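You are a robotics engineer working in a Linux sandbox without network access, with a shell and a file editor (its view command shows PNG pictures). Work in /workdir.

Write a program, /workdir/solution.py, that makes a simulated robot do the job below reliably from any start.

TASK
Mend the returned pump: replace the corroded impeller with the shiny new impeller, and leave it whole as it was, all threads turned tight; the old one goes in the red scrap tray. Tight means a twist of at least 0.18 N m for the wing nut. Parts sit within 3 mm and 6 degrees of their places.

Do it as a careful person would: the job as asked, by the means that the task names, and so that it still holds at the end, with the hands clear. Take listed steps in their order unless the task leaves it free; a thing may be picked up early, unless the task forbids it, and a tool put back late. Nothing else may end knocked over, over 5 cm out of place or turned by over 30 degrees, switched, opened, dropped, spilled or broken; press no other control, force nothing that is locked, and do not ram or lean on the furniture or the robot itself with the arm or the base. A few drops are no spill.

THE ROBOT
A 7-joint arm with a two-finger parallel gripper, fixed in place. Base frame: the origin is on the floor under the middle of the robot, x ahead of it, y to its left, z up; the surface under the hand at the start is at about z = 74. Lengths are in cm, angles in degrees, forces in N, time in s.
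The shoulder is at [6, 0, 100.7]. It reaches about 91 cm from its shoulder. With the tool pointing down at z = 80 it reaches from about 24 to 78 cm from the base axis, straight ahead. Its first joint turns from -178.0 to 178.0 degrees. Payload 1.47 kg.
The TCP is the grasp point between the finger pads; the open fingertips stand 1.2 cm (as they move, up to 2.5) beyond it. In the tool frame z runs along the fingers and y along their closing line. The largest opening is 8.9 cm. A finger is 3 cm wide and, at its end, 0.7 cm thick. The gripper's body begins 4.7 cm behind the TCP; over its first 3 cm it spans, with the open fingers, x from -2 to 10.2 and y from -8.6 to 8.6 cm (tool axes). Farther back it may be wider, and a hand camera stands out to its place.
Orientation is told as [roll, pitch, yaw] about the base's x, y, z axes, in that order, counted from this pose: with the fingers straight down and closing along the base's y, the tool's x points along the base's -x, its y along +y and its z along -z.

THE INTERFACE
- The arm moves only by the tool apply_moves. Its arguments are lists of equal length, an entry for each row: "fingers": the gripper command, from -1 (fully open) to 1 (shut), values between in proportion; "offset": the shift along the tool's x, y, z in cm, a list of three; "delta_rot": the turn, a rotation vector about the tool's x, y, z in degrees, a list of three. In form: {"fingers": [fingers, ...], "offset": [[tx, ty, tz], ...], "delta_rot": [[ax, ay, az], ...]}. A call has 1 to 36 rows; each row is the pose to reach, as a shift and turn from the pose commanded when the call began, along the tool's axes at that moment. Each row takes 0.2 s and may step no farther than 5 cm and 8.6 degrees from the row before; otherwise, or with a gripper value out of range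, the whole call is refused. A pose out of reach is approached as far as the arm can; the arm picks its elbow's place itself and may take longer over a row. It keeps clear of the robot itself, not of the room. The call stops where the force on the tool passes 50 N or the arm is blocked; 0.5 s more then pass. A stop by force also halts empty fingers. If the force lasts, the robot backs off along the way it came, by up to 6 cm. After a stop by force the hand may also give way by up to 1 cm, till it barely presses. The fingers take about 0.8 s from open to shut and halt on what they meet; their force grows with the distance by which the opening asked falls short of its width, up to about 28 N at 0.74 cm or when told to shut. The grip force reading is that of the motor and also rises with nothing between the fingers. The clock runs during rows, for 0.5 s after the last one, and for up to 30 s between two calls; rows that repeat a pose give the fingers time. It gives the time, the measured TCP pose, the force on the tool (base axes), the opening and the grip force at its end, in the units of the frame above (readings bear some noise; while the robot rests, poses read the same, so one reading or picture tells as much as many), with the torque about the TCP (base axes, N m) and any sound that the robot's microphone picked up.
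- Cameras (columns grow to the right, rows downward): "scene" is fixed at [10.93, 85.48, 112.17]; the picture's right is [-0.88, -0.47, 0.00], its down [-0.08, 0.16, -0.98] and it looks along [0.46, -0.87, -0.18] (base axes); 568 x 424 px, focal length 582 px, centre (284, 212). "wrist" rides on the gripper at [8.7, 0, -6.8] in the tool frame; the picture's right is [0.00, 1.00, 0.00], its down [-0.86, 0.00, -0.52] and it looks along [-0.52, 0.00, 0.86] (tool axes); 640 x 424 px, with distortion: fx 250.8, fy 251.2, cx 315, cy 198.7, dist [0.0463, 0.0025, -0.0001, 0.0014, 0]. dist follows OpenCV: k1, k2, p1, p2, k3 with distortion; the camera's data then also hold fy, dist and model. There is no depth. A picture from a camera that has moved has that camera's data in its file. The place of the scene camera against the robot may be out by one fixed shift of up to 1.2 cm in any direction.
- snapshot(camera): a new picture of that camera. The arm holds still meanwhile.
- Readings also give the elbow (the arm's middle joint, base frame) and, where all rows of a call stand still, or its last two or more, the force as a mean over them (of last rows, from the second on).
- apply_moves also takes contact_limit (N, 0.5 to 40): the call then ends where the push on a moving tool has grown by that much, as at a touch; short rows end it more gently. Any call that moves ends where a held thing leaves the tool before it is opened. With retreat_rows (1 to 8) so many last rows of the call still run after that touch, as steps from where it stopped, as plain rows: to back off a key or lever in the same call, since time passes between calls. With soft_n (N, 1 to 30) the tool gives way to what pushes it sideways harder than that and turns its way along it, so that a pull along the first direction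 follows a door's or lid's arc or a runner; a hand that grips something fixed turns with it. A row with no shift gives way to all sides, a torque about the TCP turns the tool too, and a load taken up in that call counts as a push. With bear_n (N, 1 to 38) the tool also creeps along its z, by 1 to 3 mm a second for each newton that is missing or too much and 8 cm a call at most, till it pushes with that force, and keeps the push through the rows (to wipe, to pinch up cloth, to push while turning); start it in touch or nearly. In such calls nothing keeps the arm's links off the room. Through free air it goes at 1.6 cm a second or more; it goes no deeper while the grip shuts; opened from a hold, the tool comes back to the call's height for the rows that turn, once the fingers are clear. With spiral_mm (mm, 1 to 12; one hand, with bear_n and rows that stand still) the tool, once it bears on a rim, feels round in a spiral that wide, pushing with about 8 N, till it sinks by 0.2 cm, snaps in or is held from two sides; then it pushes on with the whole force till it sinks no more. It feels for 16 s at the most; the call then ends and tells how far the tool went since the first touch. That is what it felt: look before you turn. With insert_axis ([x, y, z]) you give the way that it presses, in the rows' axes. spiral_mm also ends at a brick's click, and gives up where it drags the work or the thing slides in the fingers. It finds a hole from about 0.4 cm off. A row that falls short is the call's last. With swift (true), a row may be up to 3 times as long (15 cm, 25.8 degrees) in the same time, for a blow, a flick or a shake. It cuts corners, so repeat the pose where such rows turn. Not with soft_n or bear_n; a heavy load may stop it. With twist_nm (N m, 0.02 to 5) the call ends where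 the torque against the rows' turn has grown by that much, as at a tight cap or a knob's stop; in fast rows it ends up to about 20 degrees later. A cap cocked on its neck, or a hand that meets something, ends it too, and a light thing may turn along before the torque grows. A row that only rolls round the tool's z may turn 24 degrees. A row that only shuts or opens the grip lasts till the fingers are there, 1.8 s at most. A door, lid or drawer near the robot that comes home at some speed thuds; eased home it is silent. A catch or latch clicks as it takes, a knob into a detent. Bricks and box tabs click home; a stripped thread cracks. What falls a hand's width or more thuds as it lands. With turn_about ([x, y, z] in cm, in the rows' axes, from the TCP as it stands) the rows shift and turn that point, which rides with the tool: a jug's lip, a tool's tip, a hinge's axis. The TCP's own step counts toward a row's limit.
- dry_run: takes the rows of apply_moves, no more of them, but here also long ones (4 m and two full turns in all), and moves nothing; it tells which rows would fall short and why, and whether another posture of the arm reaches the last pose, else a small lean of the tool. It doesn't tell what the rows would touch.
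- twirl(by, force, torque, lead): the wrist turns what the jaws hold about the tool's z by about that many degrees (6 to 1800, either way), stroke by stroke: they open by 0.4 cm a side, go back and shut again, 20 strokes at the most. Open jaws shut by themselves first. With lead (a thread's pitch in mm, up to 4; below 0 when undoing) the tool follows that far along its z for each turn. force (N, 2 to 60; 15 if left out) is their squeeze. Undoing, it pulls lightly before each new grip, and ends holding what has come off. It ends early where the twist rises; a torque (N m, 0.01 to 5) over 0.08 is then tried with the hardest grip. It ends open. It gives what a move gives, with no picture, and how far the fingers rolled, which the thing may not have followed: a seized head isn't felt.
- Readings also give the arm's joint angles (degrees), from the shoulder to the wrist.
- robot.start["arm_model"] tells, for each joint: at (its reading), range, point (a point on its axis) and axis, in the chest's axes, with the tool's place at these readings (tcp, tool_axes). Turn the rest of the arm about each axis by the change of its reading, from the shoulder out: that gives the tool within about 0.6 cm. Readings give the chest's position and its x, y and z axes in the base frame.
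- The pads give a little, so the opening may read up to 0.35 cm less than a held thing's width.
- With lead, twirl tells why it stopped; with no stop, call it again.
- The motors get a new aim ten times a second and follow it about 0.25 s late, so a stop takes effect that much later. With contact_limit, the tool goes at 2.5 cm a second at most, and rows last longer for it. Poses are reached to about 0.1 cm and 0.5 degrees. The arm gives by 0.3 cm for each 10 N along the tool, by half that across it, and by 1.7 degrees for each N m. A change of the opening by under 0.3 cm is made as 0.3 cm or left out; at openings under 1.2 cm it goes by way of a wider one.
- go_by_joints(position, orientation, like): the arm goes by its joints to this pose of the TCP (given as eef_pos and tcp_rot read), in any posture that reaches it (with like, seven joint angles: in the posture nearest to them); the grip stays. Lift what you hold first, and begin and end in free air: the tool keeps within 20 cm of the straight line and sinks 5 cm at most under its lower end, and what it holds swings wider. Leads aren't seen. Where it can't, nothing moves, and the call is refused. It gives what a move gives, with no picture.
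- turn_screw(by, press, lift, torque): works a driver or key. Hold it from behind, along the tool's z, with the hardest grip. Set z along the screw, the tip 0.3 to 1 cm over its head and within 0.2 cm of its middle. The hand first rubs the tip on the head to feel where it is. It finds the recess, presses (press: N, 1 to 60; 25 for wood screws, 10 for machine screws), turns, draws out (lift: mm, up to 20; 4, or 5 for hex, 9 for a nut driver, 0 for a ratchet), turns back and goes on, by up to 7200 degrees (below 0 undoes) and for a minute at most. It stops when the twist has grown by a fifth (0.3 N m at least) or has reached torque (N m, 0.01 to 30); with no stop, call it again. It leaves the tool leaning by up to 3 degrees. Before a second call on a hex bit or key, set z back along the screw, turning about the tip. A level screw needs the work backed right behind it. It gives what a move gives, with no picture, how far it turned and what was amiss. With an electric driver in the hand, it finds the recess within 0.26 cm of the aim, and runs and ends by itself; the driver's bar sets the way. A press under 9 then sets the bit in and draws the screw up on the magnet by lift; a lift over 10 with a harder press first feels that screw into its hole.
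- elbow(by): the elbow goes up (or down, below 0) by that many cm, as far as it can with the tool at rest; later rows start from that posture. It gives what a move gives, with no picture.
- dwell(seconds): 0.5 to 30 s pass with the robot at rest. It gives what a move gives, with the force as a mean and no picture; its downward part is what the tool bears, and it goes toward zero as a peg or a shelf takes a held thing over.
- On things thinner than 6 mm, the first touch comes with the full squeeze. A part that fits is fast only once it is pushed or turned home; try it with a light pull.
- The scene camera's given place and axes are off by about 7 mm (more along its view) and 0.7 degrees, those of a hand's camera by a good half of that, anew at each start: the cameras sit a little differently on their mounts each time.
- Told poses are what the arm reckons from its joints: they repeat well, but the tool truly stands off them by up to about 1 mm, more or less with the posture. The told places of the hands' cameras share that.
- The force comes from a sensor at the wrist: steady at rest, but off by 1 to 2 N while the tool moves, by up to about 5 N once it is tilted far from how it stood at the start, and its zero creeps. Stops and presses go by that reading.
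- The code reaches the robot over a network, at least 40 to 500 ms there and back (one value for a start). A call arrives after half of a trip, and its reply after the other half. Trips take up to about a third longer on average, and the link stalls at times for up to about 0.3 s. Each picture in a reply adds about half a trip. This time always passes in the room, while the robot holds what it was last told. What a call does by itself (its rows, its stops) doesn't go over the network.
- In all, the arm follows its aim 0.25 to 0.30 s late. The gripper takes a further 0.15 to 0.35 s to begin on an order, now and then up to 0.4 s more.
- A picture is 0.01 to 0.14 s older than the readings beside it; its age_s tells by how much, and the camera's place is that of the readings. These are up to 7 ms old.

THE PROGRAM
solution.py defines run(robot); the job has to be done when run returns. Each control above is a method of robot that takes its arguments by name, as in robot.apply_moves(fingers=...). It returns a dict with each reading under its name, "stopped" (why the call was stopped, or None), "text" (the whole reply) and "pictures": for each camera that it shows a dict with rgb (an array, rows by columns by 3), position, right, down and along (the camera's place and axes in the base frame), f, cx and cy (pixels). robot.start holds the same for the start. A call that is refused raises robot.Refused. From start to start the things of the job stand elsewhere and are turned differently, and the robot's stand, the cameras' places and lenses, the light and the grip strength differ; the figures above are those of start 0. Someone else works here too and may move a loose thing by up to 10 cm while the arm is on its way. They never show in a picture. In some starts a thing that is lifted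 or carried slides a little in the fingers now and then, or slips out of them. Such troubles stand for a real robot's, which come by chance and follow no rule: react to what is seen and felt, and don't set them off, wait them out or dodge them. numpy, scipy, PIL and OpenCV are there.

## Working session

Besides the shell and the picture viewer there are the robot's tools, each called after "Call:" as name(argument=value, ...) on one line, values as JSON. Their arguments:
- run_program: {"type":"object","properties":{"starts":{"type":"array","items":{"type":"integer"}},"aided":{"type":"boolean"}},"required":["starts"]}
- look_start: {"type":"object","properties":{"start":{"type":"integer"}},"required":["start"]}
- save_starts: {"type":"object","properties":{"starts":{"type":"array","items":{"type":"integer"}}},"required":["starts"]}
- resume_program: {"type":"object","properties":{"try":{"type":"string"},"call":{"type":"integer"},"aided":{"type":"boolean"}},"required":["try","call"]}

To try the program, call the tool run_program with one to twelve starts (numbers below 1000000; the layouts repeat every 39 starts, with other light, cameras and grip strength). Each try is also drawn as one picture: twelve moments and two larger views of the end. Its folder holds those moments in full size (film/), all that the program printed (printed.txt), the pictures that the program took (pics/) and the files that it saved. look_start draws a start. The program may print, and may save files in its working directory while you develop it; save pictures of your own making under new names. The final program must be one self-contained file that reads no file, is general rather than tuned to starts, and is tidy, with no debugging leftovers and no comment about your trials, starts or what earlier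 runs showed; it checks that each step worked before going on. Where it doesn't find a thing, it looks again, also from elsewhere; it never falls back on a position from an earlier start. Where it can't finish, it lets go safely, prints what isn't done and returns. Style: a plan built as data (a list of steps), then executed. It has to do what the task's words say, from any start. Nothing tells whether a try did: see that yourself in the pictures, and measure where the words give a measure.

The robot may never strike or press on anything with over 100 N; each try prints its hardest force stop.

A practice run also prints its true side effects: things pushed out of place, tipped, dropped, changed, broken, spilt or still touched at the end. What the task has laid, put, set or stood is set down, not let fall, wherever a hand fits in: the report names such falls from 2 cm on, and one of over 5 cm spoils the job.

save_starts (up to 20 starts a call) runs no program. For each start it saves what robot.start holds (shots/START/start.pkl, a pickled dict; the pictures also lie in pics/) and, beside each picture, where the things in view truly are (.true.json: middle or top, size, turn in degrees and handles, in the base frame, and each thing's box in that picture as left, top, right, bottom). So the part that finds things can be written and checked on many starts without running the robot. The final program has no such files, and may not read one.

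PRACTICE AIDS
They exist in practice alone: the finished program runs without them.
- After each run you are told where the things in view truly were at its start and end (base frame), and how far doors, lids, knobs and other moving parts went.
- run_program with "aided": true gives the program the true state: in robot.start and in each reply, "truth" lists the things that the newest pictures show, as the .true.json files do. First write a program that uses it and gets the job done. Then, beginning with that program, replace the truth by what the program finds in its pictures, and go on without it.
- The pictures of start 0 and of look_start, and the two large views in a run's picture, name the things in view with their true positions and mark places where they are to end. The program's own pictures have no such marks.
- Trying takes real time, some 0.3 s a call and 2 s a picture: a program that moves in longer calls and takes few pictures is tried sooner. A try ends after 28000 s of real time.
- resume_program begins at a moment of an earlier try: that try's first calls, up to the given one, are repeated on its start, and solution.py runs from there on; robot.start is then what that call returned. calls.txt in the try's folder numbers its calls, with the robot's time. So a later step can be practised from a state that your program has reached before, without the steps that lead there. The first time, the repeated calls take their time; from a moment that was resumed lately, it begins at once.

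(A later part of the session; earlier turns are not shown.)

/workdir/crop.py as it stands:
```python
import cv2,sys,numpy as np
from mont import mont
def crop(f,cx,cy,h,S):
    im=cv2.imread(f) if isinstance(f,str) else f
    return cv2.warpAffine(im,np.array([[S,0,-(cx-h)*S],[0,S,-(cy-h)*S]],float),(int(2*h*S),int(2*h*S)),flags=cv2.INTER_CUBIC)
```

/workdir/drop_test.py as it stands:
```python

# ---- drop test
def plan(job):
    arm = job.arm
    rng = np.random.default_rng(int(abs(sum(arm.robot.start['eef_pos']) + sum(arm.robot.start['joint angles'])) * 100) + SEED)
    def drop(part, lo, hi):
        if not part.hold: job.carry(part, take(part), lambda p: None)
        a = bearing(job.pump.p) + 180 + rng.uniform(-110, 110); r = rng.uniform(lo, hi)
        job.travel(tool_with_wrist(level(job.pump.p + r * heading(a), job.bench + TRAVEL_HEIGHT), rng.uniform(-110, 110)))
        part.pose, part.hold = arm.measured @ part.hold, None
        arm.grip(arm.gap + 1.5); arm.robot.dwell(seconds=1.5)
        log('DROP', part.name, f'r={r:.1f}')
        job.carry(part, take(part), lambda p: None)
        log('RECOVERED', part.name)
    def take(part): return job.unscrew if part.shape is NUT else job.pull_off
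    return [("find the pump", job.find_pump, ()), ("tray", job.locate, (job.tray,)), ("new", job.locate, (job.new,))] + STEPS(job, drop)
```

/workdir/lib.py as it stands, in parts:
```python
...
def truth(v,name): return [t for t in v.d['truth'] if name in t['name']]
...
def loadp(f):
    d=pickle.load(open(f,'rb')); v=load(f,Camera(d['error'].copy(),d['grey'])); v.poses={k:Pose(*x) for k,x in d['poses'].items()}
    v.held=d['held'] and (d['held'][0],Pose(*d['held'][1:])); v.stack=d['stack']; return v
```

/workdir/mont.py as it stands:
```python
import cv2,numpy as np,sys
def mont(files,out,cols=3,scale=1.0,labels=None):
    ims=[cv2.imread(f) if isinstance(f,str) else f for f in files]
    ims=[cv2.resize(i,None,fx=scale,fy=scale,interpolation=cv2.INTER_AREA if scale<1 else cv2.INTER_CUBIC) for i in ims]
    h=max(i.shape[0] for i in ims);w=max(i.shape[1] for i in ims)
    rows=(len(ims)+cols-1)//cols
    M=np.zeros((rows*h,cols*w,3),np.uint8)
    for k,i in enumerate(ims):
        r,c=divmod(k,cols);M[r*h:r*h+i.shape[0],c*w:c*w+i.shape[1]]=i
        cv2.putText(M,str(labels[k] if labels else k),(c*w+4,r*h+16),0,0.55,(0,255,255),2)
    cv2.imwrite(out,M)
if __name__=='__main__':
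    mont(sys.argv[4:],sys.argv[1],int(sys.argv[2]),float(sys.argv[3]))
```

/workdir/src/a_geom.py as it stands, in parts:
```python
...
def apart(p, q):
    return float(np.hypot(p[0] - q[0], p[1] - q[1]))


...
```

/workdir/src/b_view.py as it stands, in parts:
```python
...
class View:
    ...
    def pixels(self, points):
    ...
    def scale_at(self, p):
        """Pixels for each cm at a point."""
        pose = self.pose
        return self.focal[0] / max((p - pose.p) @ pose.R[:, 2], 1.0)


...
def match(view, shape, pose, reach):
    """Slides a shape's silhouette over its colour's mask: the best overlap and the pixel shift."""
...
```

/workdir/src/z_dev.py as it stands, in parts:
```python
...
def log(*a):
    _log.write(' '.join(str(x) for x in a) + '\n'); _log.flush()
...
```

```bash
cd /workdir; export OMP_NUM_THREADS=1; cat > dd.py <<'E'
from lib import *
import re
def ev(run,maxn,only=None):
    L=open(f'{run}/log.txt').read().split('\n'); out=[]; cur=None; pump=None; k=-1
    for i,l in enumerate(L):
        if l.startswith('DROP'):
            k+=1; cur=[]; out.append(cur); need=l; cur.append(f'D{k} '+l[5:])
            j=next((j for j in range(i,len(L)) if 'SNAP' in L[j]),None)
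            if j:
                v=loadp(f'{run}/'+re.search(r'SNAP (p\d+)',L[j]).group(1)+'.pkl'); name=l[5:].split(' r=')[0]; P=v.poses[name]
                T=truth(v,{'wing':'wing nut','cove':'impeller cover','corr':'corroded','new ':'shiny'}[name[:4]])
                T=[t for t in T if all(apart(t['centre'],q.p)>0.3 for n,q in v.poses.items() if n!=name and n[:4]==name[:4])]
                for t in T[:1]: cur[0]+=f' -> r={apart(t["centre"],v.d["pump"][0]):.1f} z={t["centre"][2]-74:.1f} tilt={t.get("tilt")} '+L[j].split()[2]
            continue
        if cur is None: continue
        if l.startswith('RECOVERED'): cur.append('OK'); cur=None; continue
        m=re.match(r'<+ fit_part \[([\d.nan]+),P\(.*?,.*?,(.*?) y.* t(.*)\)',l)
        if m: cur.append(f'fit{m.group(1)}/z{float(m.group(2))-74:.1f}/t{float(m.group(3)):.0f}')
        m=re.match(r'<+ best_grasp G\(P\(.* t(.*?)\) w(.*?) d(.*?) ',l)
        if m: cur.append(f'G(t{float(m.group(1)):.0f},w{m.group(2)})')
        if re.match(r'>+ park',l): cur.append('park')
        if re.match(r'<+ examine False',l): cur.append('exF')
        if re.match(r'!+ ',l) and not L[i-1].startswith('!'):
            last=next(x for x in L[i::-1] if x.startswith('    #'))
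            cur.append('!'+next((s for w,s in (('slipped','slip'),('missed','miss'),('way down','blocked'),('not where','gone'),('touch','notouch'),('its way','hit')) if w in l),l[-40:])+last.split()[0])
    for c in out:
        if only is None or c[-1]!='OK' or len(c)>only: print('  ',*(c if len(c)<=maxn else c[:maxn]+['...',c[-1]]))
        else: print('  ',c[0],'OK')
if __name__=='__main__':
  for run in sorted(glob.glob(f'runs/{sys.argv[1]}_start*'),key=lambda r:int(r.split('start')[1])):
    print(run[5:]); ev(run,int(sys.argv[2]),int(sys.argv[3]) if len(sys.argv)>3 else None)
E
python3 dd.py 016 14 4
```

```text
016_start12
   D0 wing nut 1 r=6.6 -> r=22.4 z=0.6 tilt=117 p018 exF fit0.87/z1.0/t118 G(t0,w3.2) park fit0.87/z1.1/t118 fit0.85/z1.1/t119 G(t0,w3.2) park fit0.85/z0.8/t91 fit0.81/z0.9/t92 G(t0,w3.2) !miss#193 fit0.88/z0.5/t44 ... OK
   D1 wing nut 1 r=5.4 -> r=13.3 z=0.7 tilt=90 p052 fit0.81/z0.8/t86 fit0.87/z1.0/t100 G(t8,w3.2) !miss#289 fit0.89/z0.1/t0 G(t0,w0.3) park fit0.87/z0.1/t0 G(t0,w0.3) OK
   D2 wing nut 1 r=8.8 -> r=7.4 z=1.5 tilt=90 p064 fit0.87/z1.4/t84 G(t8,w3.2) !blocked#339 fit0.85/z1.6/t84 G(t8,w3.2) !blocked#353 fit0.85/z1.6/t84 G(t8,w3.2) !blocked#366 fit0.86/z1.7/t91 G(t8,w3.2) !blocked#380 fit0.87/z1.5/t84 ... !blocked#493
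016_start13
   D0 wing nut 1 r=7.1 -> r=12.8 z=0.7 tilt=90 p018 fit0.83/z0.8/t92 fit0.79/z0.8/t90 G(t8,w3.2) !miss#134 fit0.91/z-0.0/t0 G(t0,w0.3) OK
   D1 wing nut 1 r=1.4 -> r=1.5 z=11.0 tilt=0 p026 OK
   D2 wing nut 1 r=7.1 -> r=15.0 z=0.9 tilt=0 p029 fit0.83/z-0.0/t0 fit0.85/z-0.0/t0 G(t0,w0.3) OK
   D3 wing nut 1 r=3.4 -> r=3.3 z=9.1 tilt=0 p034 fit0.84/z8.2/t0 G(t28,w0.3) park fit0.88/z-0.0/t0 G(t0,w0.3) OK
   D4 wing nut 1 r=6.8 -> r=13.6 z=0.9 tilt=0 p041 fit0.86/z-0.0/t0 fit0.83/z-0.0/t0 G(t0,w0.3) OK
   D5 wing nut 1 r=2.5 -> r=11.4 z=0.7 tilt=90 p046 fit0.57/z0.7/t48 fit0.86/z0.8/t96 G(t24,w3.2) !miss#260 fit0.90/z-0.0/t0 G(t17,w0.3) park fit0.90/z-0.0/t0 G(t0,w0.3) OK
016_start14
   D0 wing nut 1 r=10.0 -> r=14.3 z=0.6 tilt=117 p019 fit0.85/z1.1/t119 fit0.85/z1.1/t119 G(t0,w3.2) park fit0.85/z1.0/t118 fit0.83/z1.1/t119 G(t8,w3.2) park fit0.84/z1.0/t119 G(t8,w3.2) park fit0.86/z1.1/t119 G(t8,w3.2) ... !notouch#479
016_start15
   D0 wing nut 1 r=9.6 -> r=9.7 z=0.9 tilt=0 p021 fit0.87/z-0.0/t0 G(t22,w0.3) park !slip#146 fit0.88/z-0.0/t0 G(t0,w0.3) OK
   D1 wing nut 1 r=1.7 -> r=10.3 z=0.6 tilt=117 p027 fit0.86/z1.0/t119 fit0.82/z1.0/t118 G(t0,w3.2) !blocked#179 fit0.83/z0.9/t113 G(t16,w3.2) park fit0.83/z1.1/t121 G(t0,w3.2) park !slip#220 fit0.83/z1.0/t120 G(t0,w3.2) ... ! wing nut 1 could not be stood upright')#457
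016_start16
   D0 wing nut 1 r=8.6 -> r=14.0 z=0.9 tilt=0 p017 fit0.68/z0.0/t0 fit0.84/z0.0/t0 G(t0,w0.3) park fit0.87/z0.0/t0 G(t0,w0.3) OK
   D1 wing nut 1 r=2.5 -> r=2.6 z=9.1 tilt=0 p026 fit0.79/z8.2/t0 G(t24,w0.3) park fit0.86/z0.0/t0 G(t0,w0.3) OK
   D2 wing nut 1 r=10.0 -> r=16.6 z=0.6 tilt=117 p033 fit0.79/z1.2/t121 fit0.84/z1.1/t116 G(t0,w3.2) park fit0.81/z0.7/t92 G(t0,w3.2) !miss#222 fit0.81/z0.0/t0 G(t0,w0.3) OK
   D3 wing nut 1 r=3.8 -> r=3.6 z=9.1 tilt=0 p045 fit0.82/z8.2/t0 G(t0,w0.3) park fit0.86/z0.0/t0 G(t0,w0.3) OK
   D4 wing nut 1 r=8.0 -> r=27.1 z=0.9 tilt=0 p052 exF exF exF fit0.84/z0.0/t0 G(t0,w0.3) OK
   D5 wing nut 1 r=2.8 -> r=3.0 z=9.1 tilt=0 p064 fit0.79/z8.3/t0 G(t24,w0.3) !miss#327 fit0.80/z8.2/t0 G(t24,w0.3) !blocked#338 fit0.79/z8.2/t0 G(t28,w0.3) !miss#350 fitnan/z0.0/t0 fit0.12/z14.6/t0 exF fit0.87/z8.2/t0 ... !blocked#483
016_start17
   D0 wing nut 1 r=6.9 -> r=19.0 z=0.9 tilt=0 p017 exF fit0.87/z-0.0/t0 G(t0,w0.3) OK
   D1 wing nut 1 r=3.6 -> r=3.4 z=9.1 tilt=0 p023 fit0.83/z8.1/t0 G(t24,w0.3) !miss#143 fit0.82/z8.1/t0 G(t16,w0.3) park fit0.83/z-0.0/t0 G(t0,w0.3) OK
   D2 wing nut 1 r=8.5 -> r=8.5 z=0.9 tilt=0 p033 fit0.87/z-0.0/t0 G(t28,w0.3) park fit0.85/z-0.0/t0 G(t0,w0.3) OK
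   D3 wing nut 1 r=3.1 -> r=13.6 z=0.9 tilt=0 p040 exF fit0.87/z-0.0/t0 G(t0,w0.3) OK
   D4 wing nut 1 r=6.9 -> r=7.0 z=1.7 tilt=0 p046 fit0.88/z0.7/t0 G(t17,w0.3) park fit0.88/z-0.0/t0 G(t0,w0.3) OK
   D5 wing nut 1 r=4.0 -> r=11.0 z=0.6 tilt=117 p053 fit0.90/z1.0/t120 fit0.82/z1.0/t116 G(t16,w3.2) park fit0.88/z1.0/t118 fit0.88/z1.0/t118 G(t0,w3.2) park fit0.87/z1.0/t118 fit0.86/z1.0/t118 G(t0,w3.2) park fit0.80/z1.2/t104 ... ! wing nut 1 could not be stood upright')#668
016_start18
   D0 wing nut 1 r=8.6 -> r=10.1 z=1.4 tilt=109 p022 exF exF fit0.16/z9.4/t3 exF exF exF exF exF exF ! Failure('the wing nut 1 was not found')#215
016_start19
   D0 wing nut 1 r=7.0 -> r=20.5 z=0.6 tilt=117 p018 exF fit0.87/z1.1/t119 G(t0,w3.2) park fit0.80/z0.8/t91 fit0.81/z0.8/t93 G(t8,w3.2) !miss#162 fit0.88/z1.0/t118 G(t0,w3.2) park fit0.80/z0.9/t95 G(t0,w3.2) ... OK
   D1 wing nut 1 r=3.9 -> r=3.7 z=9.1 tilt=0 p058 fit0.83/z8.2/t0 G(t0,w0.3) park fit0.86/z-0.0/t0 G(t0,w0.3) OK
   D2 wing nut 1 r=8.2 -> r=8.5 z=0.6 tilt=107 p065 fit0.87/z1.0/t106 G(t0,w3.2) !blocked#358 fit0.88/z1.0/t107 G(t16,w3.2) !blocked#371 fit0.87/z1.0/t107 G(t8,w3.2) !miss#388 fit0.88/z1.2/t117 G(t0,w3.2) !blocked#404 fit0.81/z1.0/t117 ... !gone#551
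016_start20
   D0 wing nut 1 r=7.2 -> r=10.5 z=0.9 tilt=0 p021 fit0.86/z-0.0/t0 G(t22,w0.3) !gone#134 fit0.84/z-0.1/t0 fit0.80/z-0.0/t0 G(t0,w0.3) OK
   D1 wing nut 1 r=1.7 -> r=22.3 z=0.9 tilt=0 p029 exF fit0.83/z-0.0/t0 G(t0,w0.3) OK
   D2 wing nut 1 r=9.8 -> r=9.7 z=0.9 tilt=0 p035 fit0.87/z-0.0/t0 G(t22,w0.3) park fit0.81/z-0.0/t0 G(t0,w0.3) OK
   D3 wing nut 1 r=3.8 -> r=3.7 z=9.1 tilt=0 p042 fit0.82/z8.2/t0 G(t24,w0.3) park fit0.84/z-0.0/t0 G(t0,w0.3) OK
   D4 wing nut 1 r=7.5 -> r=7.3 z=1.7 tilt=0 p049 fit0.73/z0.8/t0 G(t8,w3.2) park fit0.84/z-0.0/t0 G(t0,w0.3) OK
   D5 wing nut 1 r=1.7 -> r=4.1 z=8.6 tilt=141 p056 fit0.65/z8.9/t74 G(t0,w1.9) !blocked#301 fit0.80/z9.3/t141 G(t0,w3.2) !blocked#313 fit0.78/z9.3/t141 G(t24,w3.2) park !slip#329 fit0.86/z9.3/t132 G(t8,w3.2) !blocked#343 ... !blocked#480
016_start21
   D0 wing nut 1 r=8.6 -> r=12.4 z=0.7 tilt=90 p018 fit0.84/z0.8/t87 fit0.81/z0.8/t89 G(t8,w3.2) park fit0.89/z0.0/t0 G(t0,w0.3) OK
   D1 wing nut 1 r=3.8 -> r=12.2 z=0.6 tilt=117 p027 exF fit0.86/z1.1/t114 G(t0,w1.9) park fit0.88/z1.1/t118 G(t0,w3.2) park fit0.83/z0.8/t91 fit0.81/z0.8/t93 G(t0,w3.2) !miss#221 fit0.90/z0.0/t0 G(t0,w0.3) ... OK
016_start22
   D0 wing nut 1 r=8.6 -> r=19.5 z=0.6 tilt=117 p016 fit0.67/z1.1/t120 fit0.88/z1.0/t118 G(t0,w3.2) park fit0.82/z1.0/t120 fit0.81/z1.1/t119 G(t0,w3.2) park fit0.84/z1.2/t108 fit0.83/z0.8/t86 G(t0,w3.2) park fit0.88/z-0.0/t0 ... OK
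   D1 wing nut 1 r=3.3 -> r=3.6 z=9.1 tilt=0 p037 fit0.82/z8.2/t0 G(t28,w0.3) park fit0.90/z-0.0/t0 G(t0,w0.3) OK
   D2 wing nut 1 r=6.8 -> r=14.7 z=0.9 tilt=0 p044 fit0.83/z-0.0/t0 fit0.90/z-0.0/t0 G(t0,w0.3) OK
   D3 wing nut 1 r=4.9 -> r=26.1 z=0.6 tilt=117 p049 exF fit0.84/z1.0/t119 G(t24,w1.9) !miss#274 fit0.80/z1.0/t117 G(t24,w1.9) !miss#288 fit0.86/z1.0/t116 !lure('the wing nut 1 cannot be reached')#295
016_start23
```

```bash
cd /workdir; export OMP_NUM_THREADS=1; python3 - <<'E'
from lib import *
import re
for s,ns in ((13,(134,260)),(12,(193,289)),(16,(222,327,350)),(19,(162,)),(21,(221,)),(17,(143,)),(22,(274,))):
    L=open(f'runs/016_start{s}/log.txt').read().split('\n')
    for n in ns:
        i=next(i for i,l in enumerate(L) if l.startswith(f'    #{n} '))
        sn=next(l for l in L[i::-1] if 'SNAP' in l); p=sn.split()[2]; v=loadp(f'runs/016_start{s}/{p}.pkl')
        me=next(l for l in L[i::-1] if 'measure True' in l)
        T=min(truth(v,'wing nut'),key=lambda t:apart(t['centre'],v.tool.p))
        print(s,p,me[17:],T['centre'],T['yaw'],T['tilt'],'|',L[i][L[i].index(' t ')+3:L[i].index(' J ')])
E
python3 - <<'E'
from lib import *
ims=[]
for s,p in ((13,22),(12,54),(16,66),(17,25),(14,23),(18,22),(18,23),(12,66)):
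    v=loadp(f'runs/016_start{s}/p{p:03d}.pkl'); P=v.poses['wing nut 1']
    T=min(truth(v,'wing nut'),key=lambda t:apart(t['centre'],P.p)); c=np.array(T['centre']); h=4*v.scale_at(c); ims.append(crop(v.bgr,*v.pixels(c),h,190/h))
mont(ims,'v/a.png',4)
E
```

```text
13 p022 P(75.29,-8.81,74.81 y160.5 t89.5) [76.0, -9.2, 74.7] -106.0 90 | 251.2 [77.33, -9.59, 77.5] [0.1, 8.5, 162.2] F [-0.4, -1.5, 5.8] T 0.02 gap 0.31 24.8
13 p050 P(65.66,-10.21,74.77 y-121.0 t95.5) [64.7, -11.0, 74.7] -48.0 90 | 508.8 [64.79, -11.05, 77.43] [-0.1, -24.1, 41.4] F [-1.5, 0.6, 8.1] T 0.02 gap 1.4 27.9
12 p035 P(51.98,5.54,74.88 y-84.5 t92.0) [52.1, 6.4, 74.7] 0.0 90 | 355.8 [52.22, 6.85, 77.23] [0.5, -0.1, -90.6] F [1.3, -1.1, 5.8] T 0.0 gap 1.37 27.8
12 p056 P(72.91,-15.55,75.03 y-100.3 t100.3) [73.3, -16.5, 74.7] 15.0 90 | 542.8 [73.28, -16.3, 77.26] [-0.1, -7.9, 111.1] F [0.2, 0.4, 4.6] T 0.0 gap 1.37 28.1
16 p041 P(49.96,18.95,74.67 y-69.2 t91.7) [50.6, 17.9, 74.7] 27.0 90 | 407.2 [50.86, 17.8, 77.18] [-0.7, 0.0, 116.7] F [0.4, 0.3, 8.8] T -0.01 gap 1.4 27.9
16 p066 P(67.12,12.26,82.26 y136.5 t0.0) [67.3, 12.1, 83.1] -43.0 0 | 594.5 [67.11, 12.2, 86.25] [0.0, 24.0, 136.4] F [-0.2, 0.2, 0.1] T 0.0 gap 0.0 22.4
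16 p072 P(67.11,12.19,82.25 y135.7 t0.0) [67.3, 12.1, 83.1] -43.0 0 | 635.5 [66.69, 11.68, 86.15] [-16.4, -23.0, 142.5] F [0.5, 0.0, -0.1] T 0.04 gap 0.0 22.7
19 p029 P(53.99,-12.24,74.75 y-138.1 t93.3) [54.7, -11.5, 74.7] -33.0 90 | 310.1 [55.51, -10.65, 77.55] [0.2, 8.0, -125.3] F [0.1, 0.9, 9.8] T -0.03 gap 0.96 27.6
21 p042 P(61.02,-12.95,74.77 y-87.6 t93.3) [61.1, -13.9, 74.7] 17.0 90 | 492.1 [61.6, -14.26, 77.17] [-0.6, -0.1, 104.8] F [1.3, 0.3, 5.2] T -0.02 gap 1.41 28.2
17 p025 P(58.66,13.62,82.13 y-135.0 t0.0) [58.8, 13.6, 83.1] -135.0 0 | 246.2 [58.64, 13.62, 86.11] [-0.1, 24.0, -135.0] F [0.0, -0.3, 0.3] T 0.0 gap 0.0 23.1
22 p054 P(77.80,34.25,75.02 y-150.0 t118.8) [78.2, 33.6, 74.6] 33.0 117 | 621.0 [77.64, 33.16, 77.01] [0.2, 24.0, -145.9] F [-0.1, -0.4, 0.7] T 0.03 gap 1.4 27.7
```

View /workdir/v/a.png

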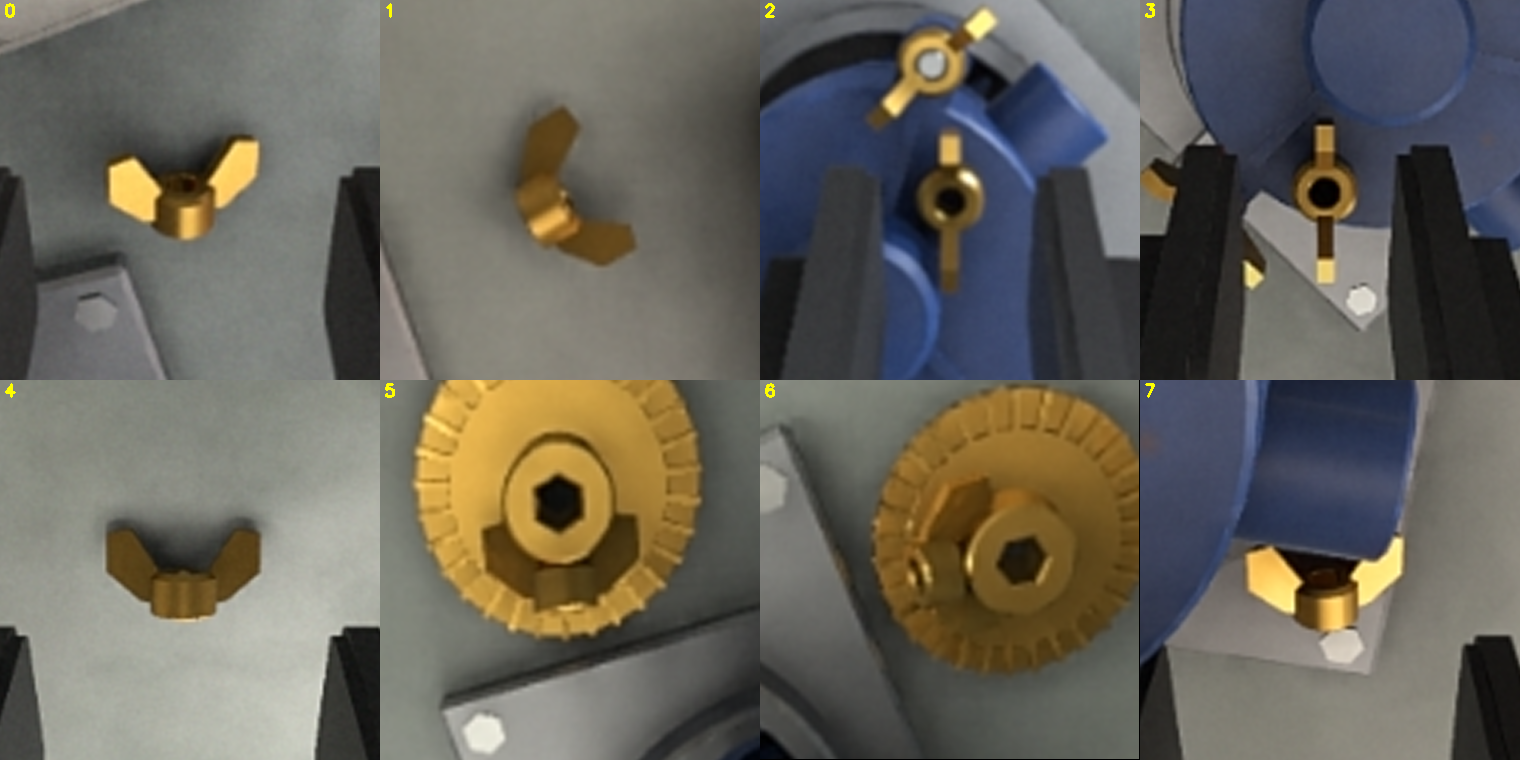

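```bash
cd /workdir; ls; cat build.sh mk.sh; wc -l src/*; cat src/a_geom.py
```

```text
__pycache__
base.py
body.py
build.sh
cal.pkl
cams.pkl
crop.py
dd.py
dig.py
drop_test.py
ed.py
lib.py
mk.sh
mont.py
pics
runs
shots
show.py
solution.py
src
src_v1
start0
t1.py
t2.py
t3.py
t4.py
t5.py
t6.py
t7.py
tab.py
v
vis0.py
#!/bin/sh
# build.sh dev | final
cd /workdir
if [ "$1" = final ]; then cat src/[a-y]_*.py > solution.py; else cat src/[a-z]_*.py > solution.py; fi
python3 -m py_compile solution.py && wc -l solution.py
#!/bin/sh
cd /workdir; ./build.sh dev; cat drop_test.py >> solution.py; echo "$1" >> solution.py; python3 -m py_compile solution.py
  274 src/a_geom.py
  297 src/b_view.py
  119 src/c_bench.py
   93 src/d_arm.py
  627 src/e_job.py
   67 src/z_dev.py
 1477 total
"""Mend a pump: open it, swap the corroded impeller for the new one, close it again.

Lengths are in cm, angles in degrees, forces in N. Heights of parts count from the bench.
"""
from contextlib import suppress
from dataclasses import dataclass, field
from itertools import product

import cv2
import numpy as np
from scipy.optimize import least_squares
from scipy.spatial.transform import Rotation

# The robot.
START_SURFACE = 74.0
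SHOULDER = np.array([6.0, 0.0, 100.7])
ARM_LENGTH, HAND_LENGTH, WRIST_OFFSET = 63.6, 24.7, 7.6
WIDEST, FINGERTIP, CAMERA_OFFSET = 8.9, 2.5, 8.7
WRIST_RANGE = 160.0
LEANS = (0, -8, 8, -16, 16, -24, 24)     # above 0, the camera's side of the hand goes up
LEAN_RANGE = (-24.0, 60.0)
TRAVEL_HEIGHT, SURVEY_HEIGHT = 15.5, 32.0
ATTEMPTS = 14

# The pump.
STUD_RADIUS, STUD_TOP, PITCH = 5.3, 9.2, 0.1
NUT_SEAT, COVER_SEAT, IMPELLER_SEAT = 8.2, 7.6, 6.7
PILOT_DEPTH, SHAFT_LENGTH = 0.4, 1.7
HALF_TURNS = 12            # from the thread's start to the nut's seat
TIGHTENING_TWIST = 0.35    # N m, well over the 0.18 that counts as tight

UP = np.array([0.0, 0.0, 1.0])
POINTING_DOWN = np.diag([-1.0, 1.0, -1.0])


class Failure(Exception):
    """A step that cannot be finished."""


class Setback(Failure):
    """A mishap after which the step can be tried afresh."""


# ---------------------------------------------------------------- geometry

def turn(x=0.0, y=0.0, z=0.0):
    return Rotation.from_rotvec([x, y, z], degrees=True).as_matrix()


def turn_vector(R):
    return Rotation.from_matrix(R).as_rotvec(degrees=True)


def wrap(angle, period=360.0):
    return (angle + period / 2) % period - period / 2


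def bearing(v):
    return np.degrees(np.arctan2(v[1], v[0]))


def heading(angle):
    return np.array([np.cos(np.radians(angle)), np.sin(np.radians(angle)), 0.0])


def level(p, z):
    return np.array([p[0], p[1], z])


def apart(p, q):
    return float(np.hypot(p[0] - q[0], p[1] - q[1]))


@dataclass
class Pose:
    p: np.ndarray
    R: np.ndarray

    def __call__(self, points):
        return points @ self.R.T + self.p

    def __matmul__(self, other):
        return Pose(self(other.p), self.R @ other.R)

    def inverse(self):
        return Pose(-self.p @ self.R, self.R.T)

    def shifted(self, by):
        return Pose(self.p + by, self.R)

    def raised(self, by):
        return self.shifted(by * UP)

    def backed(self, by):
        return self.shifted(-by * self.R[:, 2])

    def turned(self, about_vertical):
        return Pose(self.p, turn(z=about_vertical) @ self.R)

    @property
    def yaw(self):
        return bearing(self.R[:, 1]) - 90.0

    @property
    def tilt(self):
        return np.degrees(np.arccos(np.clip(self.R[2, 2], -1, 1)))


def angle_between(a, b):
    return np.degrees(np.arccos(np.clip((np.sum(a.R * b.R) - 1) / 2, -1, 1)))


def standing(p, yaw):
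    return Pose(np.array(p, float), turn(z=yaw))


def tool_at(p, yaw, lean=0.0):
    """The tool pointing down, its camera looking towards yaw, leaning about its closing line."""
    return Pose(np.array(p, float), turn(z=yaw) @ POINTING_DOWN @ turn(y=lean))


def wrist_angle(tool):
    return wrap(180.0 + bearing(tool.p) - tool.yaw)


def tool_with_wrist(p, angle):
    return tool_at(p, 180.0 + bearing(p) - angle)


def reach_margin(tool):
    back = tool.p - HAND_LENGTH * tool.R[:, 2] - SHOULDER
    along = back @ tool.R[:, 2]
    across = np.sqrt(back @ back - along ** 2)
    return ARM_LENGTH - np.hypot(along, across - WRIST_OFFSET)


def within_reach(tool):
    """The tool pose, drawn in towards the robot as far as the arm needs."""
    while reach_margin(tool) < 0:
        tool = tool.shifted(-0.2 * heading(bearing(tool.p)))
    return tool


def lathe(*profile, at=(0.0, 0.0), sides=24):
    """Corners of a convex body of revolution, given as (radius, height) pairs."""
    a = np.arange(sides) * 2 * np.pi / sides
    grow = 2 / (1 + np.cos(np.pi / sides)) if sides > 6 else 1.0
    return np.concatenate([np.c_[at[0] + grow * r * np.cos(a), at[1] + grow * r * np.sin(a),
                                 np.full(sides, z)] for r, z in profile])


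def slab(half, *profile):
    """Corners of a convex plate in the xz plane."""
    return np.array([[x, y, z] for x, z in profile for y in (-half, half)])


def cylinder_round(corners):
    """The upright cylinder round a piece: x, y, radius, top."""
    middle = (corners.min(0) + corners.max(0))[:2] / 2
    return [*middle, np.linalg.norm(corners[:, :2] - middle, axis=1).max(), corners[:, 2].max()]


@dataclass(eq=False)
class Shape:
    """A part as convex pieces, with the origin in the middle of its underside."""
    pieces: list
    colour: str
    period: float              # it looks the same after this turn
    height: float
    radius: float
    grip_height: float = 0.0   # of the TCP over the underside
    grip_width: float = 0.0
    opening: float = 0.0
    spans: list = field(default_factory=list)   # other grasps: closing line, its height, width, place on the pads
    marks: list = field(default_factory=list)   # outlines that show inside its silhouette

    @property
    def middle(self):
        return self.height / 2 * UP

    def lowest(self, pose):
        return pose(np.concatenate(self.pieces))[:, 2].min()


WING = slab(0.165, (0.6, 0.14), (1.58, 0.97), (1.59, 1.79), (1.11, 1.89), (0.5, 1.03))
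LUG = [lathe((0.79, 0.05), (0.79, 0.6), at=(STUD_RADIUS, 0.0), sides=16),
       slab(0.6, (4.0, 0.05), (5.0, 0.05), (5.0, 0.6), (4.0, 0.6))]
IMPELLER_PIECES = [lathe((2.2, 0.0), (2.93, 0.33), (2.94, 0.54), (2.2, 0.85), sides=36),
                   lathe((1.09, 0.8), (1.09, 2.1), (1.0, 2.2))]
BORE = lathe((0.49, 2.18), sides=6)
ACROSS_RIM = [(heading(a), 0.45, 5.9, 0) for a in range(0, 180, 10)]

NUT = Shape([lathe((0.645, 0.0), (0.68, 0.84), (0.58, 0.94), sides=16), WING, WING * [-1, 1, 1]],
            "brass", 180.0, 1.8, 1.6, 3.5, 0.33, 2.2,
            [(heading(0), 1.38, 3.2, off) for off in (0, -0.9, 0.9)] + [(UP, 0.94, 1.85, 0)])
COVER = Shape([lathe((4.39, 0.05), (4.39, 0.53), sides=36), lathe((1.69, 0.5), (1.69, 2.3), (1.5, 2.5))]
              + [piece @ turn(z=a).T for a in (0, 120, 240) for piece in LUG],
              "blue", 120.0, 2.5, 6.1, 3.6, 3.39, 5.2)
NEW_IMPELLER = Shape(IMPELLER_PIECES, "brass", 60.0, 2.2, 2.95, 3.5, 2.21, 3.8, ACROSS_RIM, [BORE])
OLD_IMPELLER = Shape(IMPELLER_PIECES, "brown", 60.0, 2.2, 2.95, 3.5, 2.21, 3.6, ACROSS_RIM, [BORE])
TRAY = Shape([np.r_[slab(5.5, (-7.0, 0.0), (7.0, 0.0)), slab(6.0, (-7.5, 4.0), (7.5, 4.0))]],
             "red", 180.0, 4.0, 9.6)
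TRAY_RIM = [lathe((0.5, TRAY.height), at=at, sides=4) for t in np.linspace(-1, 1, 13) for side in (-1, 1)
            for at in ((7.2 * t, 5.7 * side), (7.2 * side, 5.7 * t))]
TRAY_FLOOR = 0.4
ROUND_THE_WINGS = 3.8      # the opening at which the fingers turn round a nut

# The pump's body, bounded whichever way its plate, clamp and ports point.
HOUSING = lathe((4.6, 1.0), (6.3, 4.0), (6.3, 7.2))
PUMP_PIECES = [lathe((9.9, 0.8)), lathe((5.7, 1.6)), HOUSING, lathe((4.6, COVER_SEAT))] + [
    lathe((0.8, STUD_TOP), at=STUD_RADIUS * heading(a)) for a in (0, 120, 240)]


def finger_pieces(gap):
    """The two fingers with their links, in the tool frame, at an opening."""
    y = gap / 2
    tip = np.array([[x, y + dy, z] for x in (-1.5, 1.5)
                    for dy, z in ((0, 2.55), (0.75, 2.55), (0, -1.6), (1.4, 1.3), (1.4, -1.6))])
    link = np.array([[x, dy, z] for x in (-1.9, 1.9)
                     for dy, z in ((y + 0.1, -0.9), (y + 1.6, -0.9), (y + 3.4, -4.7), (0.4, -4.7))])
    return [tip, link, tip * [1, -1, 1], link * [1, -1, 1]]


def hand_points(gap):
    """Points all through the fingers, the hand, its camera and the wrist, in the tool frame."""
    y = gap / 2
    layers = ((FINGERTIP, -1.5, 1.5, y + 0.8), (1.0, -1.5, 1.5, y + 1.4), (-0.9, -1.7, 1.7, y + 1.8),
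              (-2.5, -1.9, 1.9, y + 4.2), (-4.7, -2.0, 2.0, max(5.0, y + 4.2)), (-4.7, 6.6, 10.4, 2.0),
              (-7.7, -6.0, -3.0, 2.0), (-8.0, -3.0, 7.0, 5.4), (-15.0, -5.0, 5.0, 5.5), (-27.0, -7.0, 7.0, 7.0))
    return np.array([[x, side, z] for z, back, front, half in layers
                     for x in np.linspace(back, front, 4) for side in np.linspace(-half, half, 7)])


# ---------------------------------------------------------------- grasps

@dataclass
class Grasp:
    tool: Pose
    width: float
    opening: float
    doubt: float    # a cost; above 0 the grasp is good for moving the part, not for fitting it


def top_grasps(shape, pose):
    """Grasps of a nut by its wings' faces, of the cover by its knob, of an impeller by its hub."""
    ways = (product((0, 180), LEANS, (0, -1.2, 1.2), (0, -15, 15)) if shape is NUT
            else product(range(0, 360, 15), LEANS, [0], [0]))
    for yaw, lean, shift, sway in ways:
        tips = Pose(np.array([shift, 0.0, 1.0]), turn(x=sway))
        tool = pose @ tips @ tool_at((shape.grip_height - 1.0 + 0.02 * abs(lean)) * UP, yaw, lean)
        makeshift = pose.tilt > 1 or (shape is NUT and any((lean, shift, sway)))
        yield Grasp(tool, shape.grip_width, shape.opening, 2.0 * makeshift + abs(shift))


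def span_grasps(shape, pose):
    """Grasps across the whole part, for when it has fallen over or is hemmed in."""
    floor = shape.lowest(pose) + 0.15
    for (line, height, width, off), side, lean in product(shape.spans, (90, -90), LEANS):
        line = pose.R @ line
        tool = tool_at(np.zeros(3), bearing(line) + side, lean)
        tool = tool.shifted(pose(height * UP) - tool(np.array([off, 0.0, FINGERTIP - 0.7])))
        too_low = max(0.0, floor - tool(np.array([-1.5 * np.sign(lean), 0.0, FINGERTIP]))[2])
        if abs(line[2]) < 0.6 and too_low < 0.8:
            yield Grasp(tool.raised(too_low), width, width + 1.4, 4.0 + abs(off) + 25 * too_low ** 2 + 10 * abs(line[2]))


def grasps(shape, pose):
    return [*top_grasps(shape, pose), *span_grasps(shape, pose)]


def righting_lean(hold):
    """The hand's lean that brings a part, held in this pose, nearest to upright."""
    x, y, z = hold.R[:, 2]
    return np.clip(np.degrees(np.arctan2(x, -z)), *LEAN_RANGE) if abs(y) < 0.7 else 0.0
```

```bash
cd /workdir; cat src/d_arm.py; cat src/z_dev.py
```

```text
# ---------------------------------------------------------------- the arm

class Arm:
    """Moves of the tool, given in the base frame."""

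    def __init__(self, robot):
        self.robot, self.reading = robot, robot.start
        self.camera = Camera()
        self.pose = self.measured
        self.opening = self.gap

    @property
    def measured(self):
        R = Rotation.from_euler("xyz", self.reading["tcp_rot"], degrees=True).as_matrix()
        return Pose(np.array(self.reading["eef_pos"], float), R @ POINTING_DOWN)

    @property
    def gap(self):
        return self.reading["finger_gap"]

    @property
    def twist(self):
        return self.reading["wrist_torque"][2]

    def follow(self, poses, **guards):
        """Runs through poses, one a row. Tells whether a guard or a force stopped it."""
        fingers = float(np.clip(1 - 2 * self.opening / WIDEST, -1, 1))
        for first in range(0, len(poses), 36):
            part = poses[first:first + 36]
            rows = [self.pose.inverse() @ pose for pose in part]
            self.reading = self.robot.apply_moves(
                fingers=[fingers] * len(rows), offset=[row.p.tolist() for row in rows],
                delta_rot=[turn_vector(row.R).tolist() for row in rows], **guards)
            stop, text = self.reading["stopped"] or "", self.reading["text"]
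            if "row's line" in stop:
                way, gone = part[-1].p - self.pose.p, self.measured.p - self.pose.p
                share = np.clip(gone @ way / max(way @ way, 1e-9), 0, 1)
                self.pose = Pose(self.pose.p + share * way, part[int(share * (len(part) - 1))].R)
            elif stop or "bear_n" in guards or "out of reach" in text:
                self.pose = self.measured
            else:
                self.pose = part[-1]
            if "left the tool" in stop:
                raise Setback("a part slipped out of the fingers")
            if stop:
                return True
        return False

    def move(self, goal, step=3.0, rest=1, **guards):
        """A straight move, the wrist turning the way that keeps it inside its range."""
        start = self.pose
        spin = wrap(bearing(goal.p) - bearing(start.p)) - (wrist_angle(goal) - wrist_angle(start))
        lean = turn_vector(start.R.T @ turn(z=-spin) @ goal.R)
        count = max(1, int(np.ceil(max(np.linalg.norm(goal.p - start.p) / step,
                                       (abs(spin) + np.linalg.norm(lean)) / 8.0))))
        shares = [(i + 1) / count for i in range(count)] + [1.0] * rest
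        return self.follow([Pose(start.p + t * (goal.p - start.p), turn(z=t * spin) @ start.R @ turn(*(t * lean)))
                            for t in shares], **guards)

    def lower(self, by, limit=2.5, step=0.12):
        """Goes down till it touches; tells whether it did."""
        return self.move(self.pose.raised(-by), step=step, rest=0, contact_limit=limit)

    def roll(self, angle, **guards):
        """Turns the wrist, clockwise as seen from above."""
        count = max(1, int(np.ceil(abs(angle) / 22.5)))
        return self.follow([self.pose.turned(-angle * (i + 1) / count) for i in range(count)], **guards)

    def bear(self, force, **guards):
        return self.follow([self.pose] * 5, bear_n=force, insert_axis=(-UP @ self.pose.R).tolist(), **guards)

    def grip(self, opening):
        self.opening = opening
        self.follow([self.pose])

    def swing_to(self, goal):
        """Goes by the joints, into the posture with the elbow up."""
        angles = Rotation.from_matrix(goal.R @ POINTING_DOWN).as_euler("xyz", degrees=True)
        self.reading = self.robot.go_by_joints(
            position=goal.p.tolist(), orientation=angles.tolist(),
            like=[float(bearing(goal.p)), 20, 0, 90, 0, 70, float(wrist_angle(goal))])
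        self.pose = self.measured if self.reading["stopped"] else goal
        self.follow([self.pose])

    def straighten(self):
        if abs(self.reading["joint angles"][2]) > 25:
            self.reading = self.robot.elbow(by=15)

    def look(self, hidden=()):
        picture = self.robot.snapshot(camera="wrist")["pictures"]["wrist"]
        return View(picture, self.measured, self.gap, self.camera, hidden)


# ================= practice wrapper =================
import pickle, traceback, time, functools
np.set_printoptions(precision=2, suppress=True, linewidth=200)
_log = open('log.txt', 'w')
def log(*a):
    _log.write(' '.join(str(x) for x in a) + '\n'); _log.flush()
_S = dict(job=None, n=0, snap=0, stack=[], truth=None)
def _fmt(x):
    if isinstance(x, Pose): return f'P({x.p[0]:.2f},{x.p[1]:.2f},{x.p[2]:.2f} y{wrap(x.yaw):.1f} t{min(x.tilt,180-x.tilt) if x.tilt>150 else x.tilt:.1f})'
    if isinstance(x, Part): return x.name
    if isinstance(x, Grasp): return f'G({_fmt(x.tool)} w{x.width:.1f} d{x.doubt:.1f} lean{righting_lean(x.tool.inverse()):.0f})'
    if isinstance(x, (tuple, list)): return '[' + ','.join(map(_fmt, x[:4])) + ']'
    if isinstance(x, (float, np.floating)): return f'{x:.2f}'
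    if isinstance(x, (np.ndarray, int, bool, np.bool_, str)) or x is None: return str(x)
    return '.'
class _Robot:
    def __init__(s, r): s.r = r; s.start = r.start; s.Refused = r.Refused; s.last = r.start
    def __getattr__(s, name):
        def call(**kw):
            l = getattr(s.r, name)(**kw); _S['n'] += 1
            if name == 'snapshot':
                k = _S['snap']; _S['snap'] += 1; job = _S['job']; P = l['pictures'][kw['camera']]
                held = [p for p in job.parts if p.hold]
                pickle.dump(dict(P=P, eef=s.last['eef_pos'], rot=s.last['tcp_rot'], gap=s.last['finger_gap'], truth=l.get('truth'), stack=list(_S['stack']),
                                 error=job.arm.camera.error, grey=job.arm.camera.grey, bench=job.bench, pump=job.pump and (job.pump.p, job.pump.R),
                                 poses={p.name: (p.pose.p, p.pose.R) for p in job.parts if p.pose},
                                 hidden=_S.get('hidden'), sought=_S.get('sought'), held=held and (held[0].name, held[0].hold.p, held[0].hold.R)), open(f'p{k:03d}.pkl', 'wb'))
                T = [(t['name'][:6], t.get('centre'), t['yaw'], t.get('tilt')) for t in l.get('truth') or [] if 'leaflet' not in t['name']]
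                log(f'    #{_S["n"]} SNAP p{k:03d}', *T)
                return l
            s.last = l
            extra = [x for x in l['text'].split('\n') if x.split(':')[0] not in ('time_s','eef_pos','tcp_rot','contact_force','wrist_torque','finger_gap','grasp_force','joint angles','elbow','chest position','chest axes','mean force',"joints allow a turn about the tool's z of") and not x.startswith('stopped in')]
            g = {k: (round(v, 2) if isinstance(v, float) else v) for k, v in kw.items() if k not in ('fingers', 'offset', 'delta_rot', 'insert_axis', 'like', 'position', 'orientation')}
            log(f'    #{_S["n"]}', name[:5], len(kw.get('fingers', [])), g or '', 't', l['time_s'], l['eef_pos'], l['tcp_rot'], 'F', l['contact_force'], 'T', l['wrist_torque'][2], 'gap', l['finger_gap'], l['grasp_force'],
                'J', [int(j) for j in l['joint angles']], ('STOP ' + l['stopped'][11:60]) if l['stopped'] else '', extra or '')
            return l
        return call
def _trace(f, name, method=True):
    @functools.wraps(f)
    def g(*a, **k):
        d = len(_S['stack']); _S['stack'].append(name)
        if method: log('>' * (d + 1), name, *map(_fmt, a[1:]))
        try: r = f(*a, **k)
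        except BaseException as e:
            log('!' * (d + 1), name, repr(e)); raise
        finally: _S['stack'].pop()
        if r is not None or name == 'measure': log('<' * (d + 1), name, _fmt(r), *[_fmt(x.pose) for x in a[1:] if isinstance(x, Part) and x.pose])
        return r
    return g
for _n, _f in list(vars(Job).items()):
    if callable(_f) and _n not in ('__init__', 'above', 'rise', 'crowding', 'strain', 'obstacles', 'descend', 'travel', 'regrip_nut', 'turn_nut', 'hover', 'look', 'square_over', 'places_to_look', 'still_held'): setattr(Job, _n, _trace(_f, _n))
for _n in ('calibrate', 'rated', 'fit_part', 'hexagon_yaw'): globals()[_n] = _trace(globals()[_n], _n, False)
_look = Arm.look
def _look2(s, hidden=()): _S['hidden'] = list(hidden); return _look(s, hidden)
Arm.look = _look2
_jlook = Job.look
def _jlook2(s, sought=None): _S['sought'] = sought and sought.name; return _jlook(s, sought)
Job.look = _jlook2
_init = Job.__init__
def _init2(s, robot): _init(s, robot); _S['job'] = s
Job.__init__ = _init2
_run = run
def run(robot):
    try: _run(_Robot(robot))
    except Exception: log(traceback.format_exc()); print(traceback.format_exc()[-600:])
```

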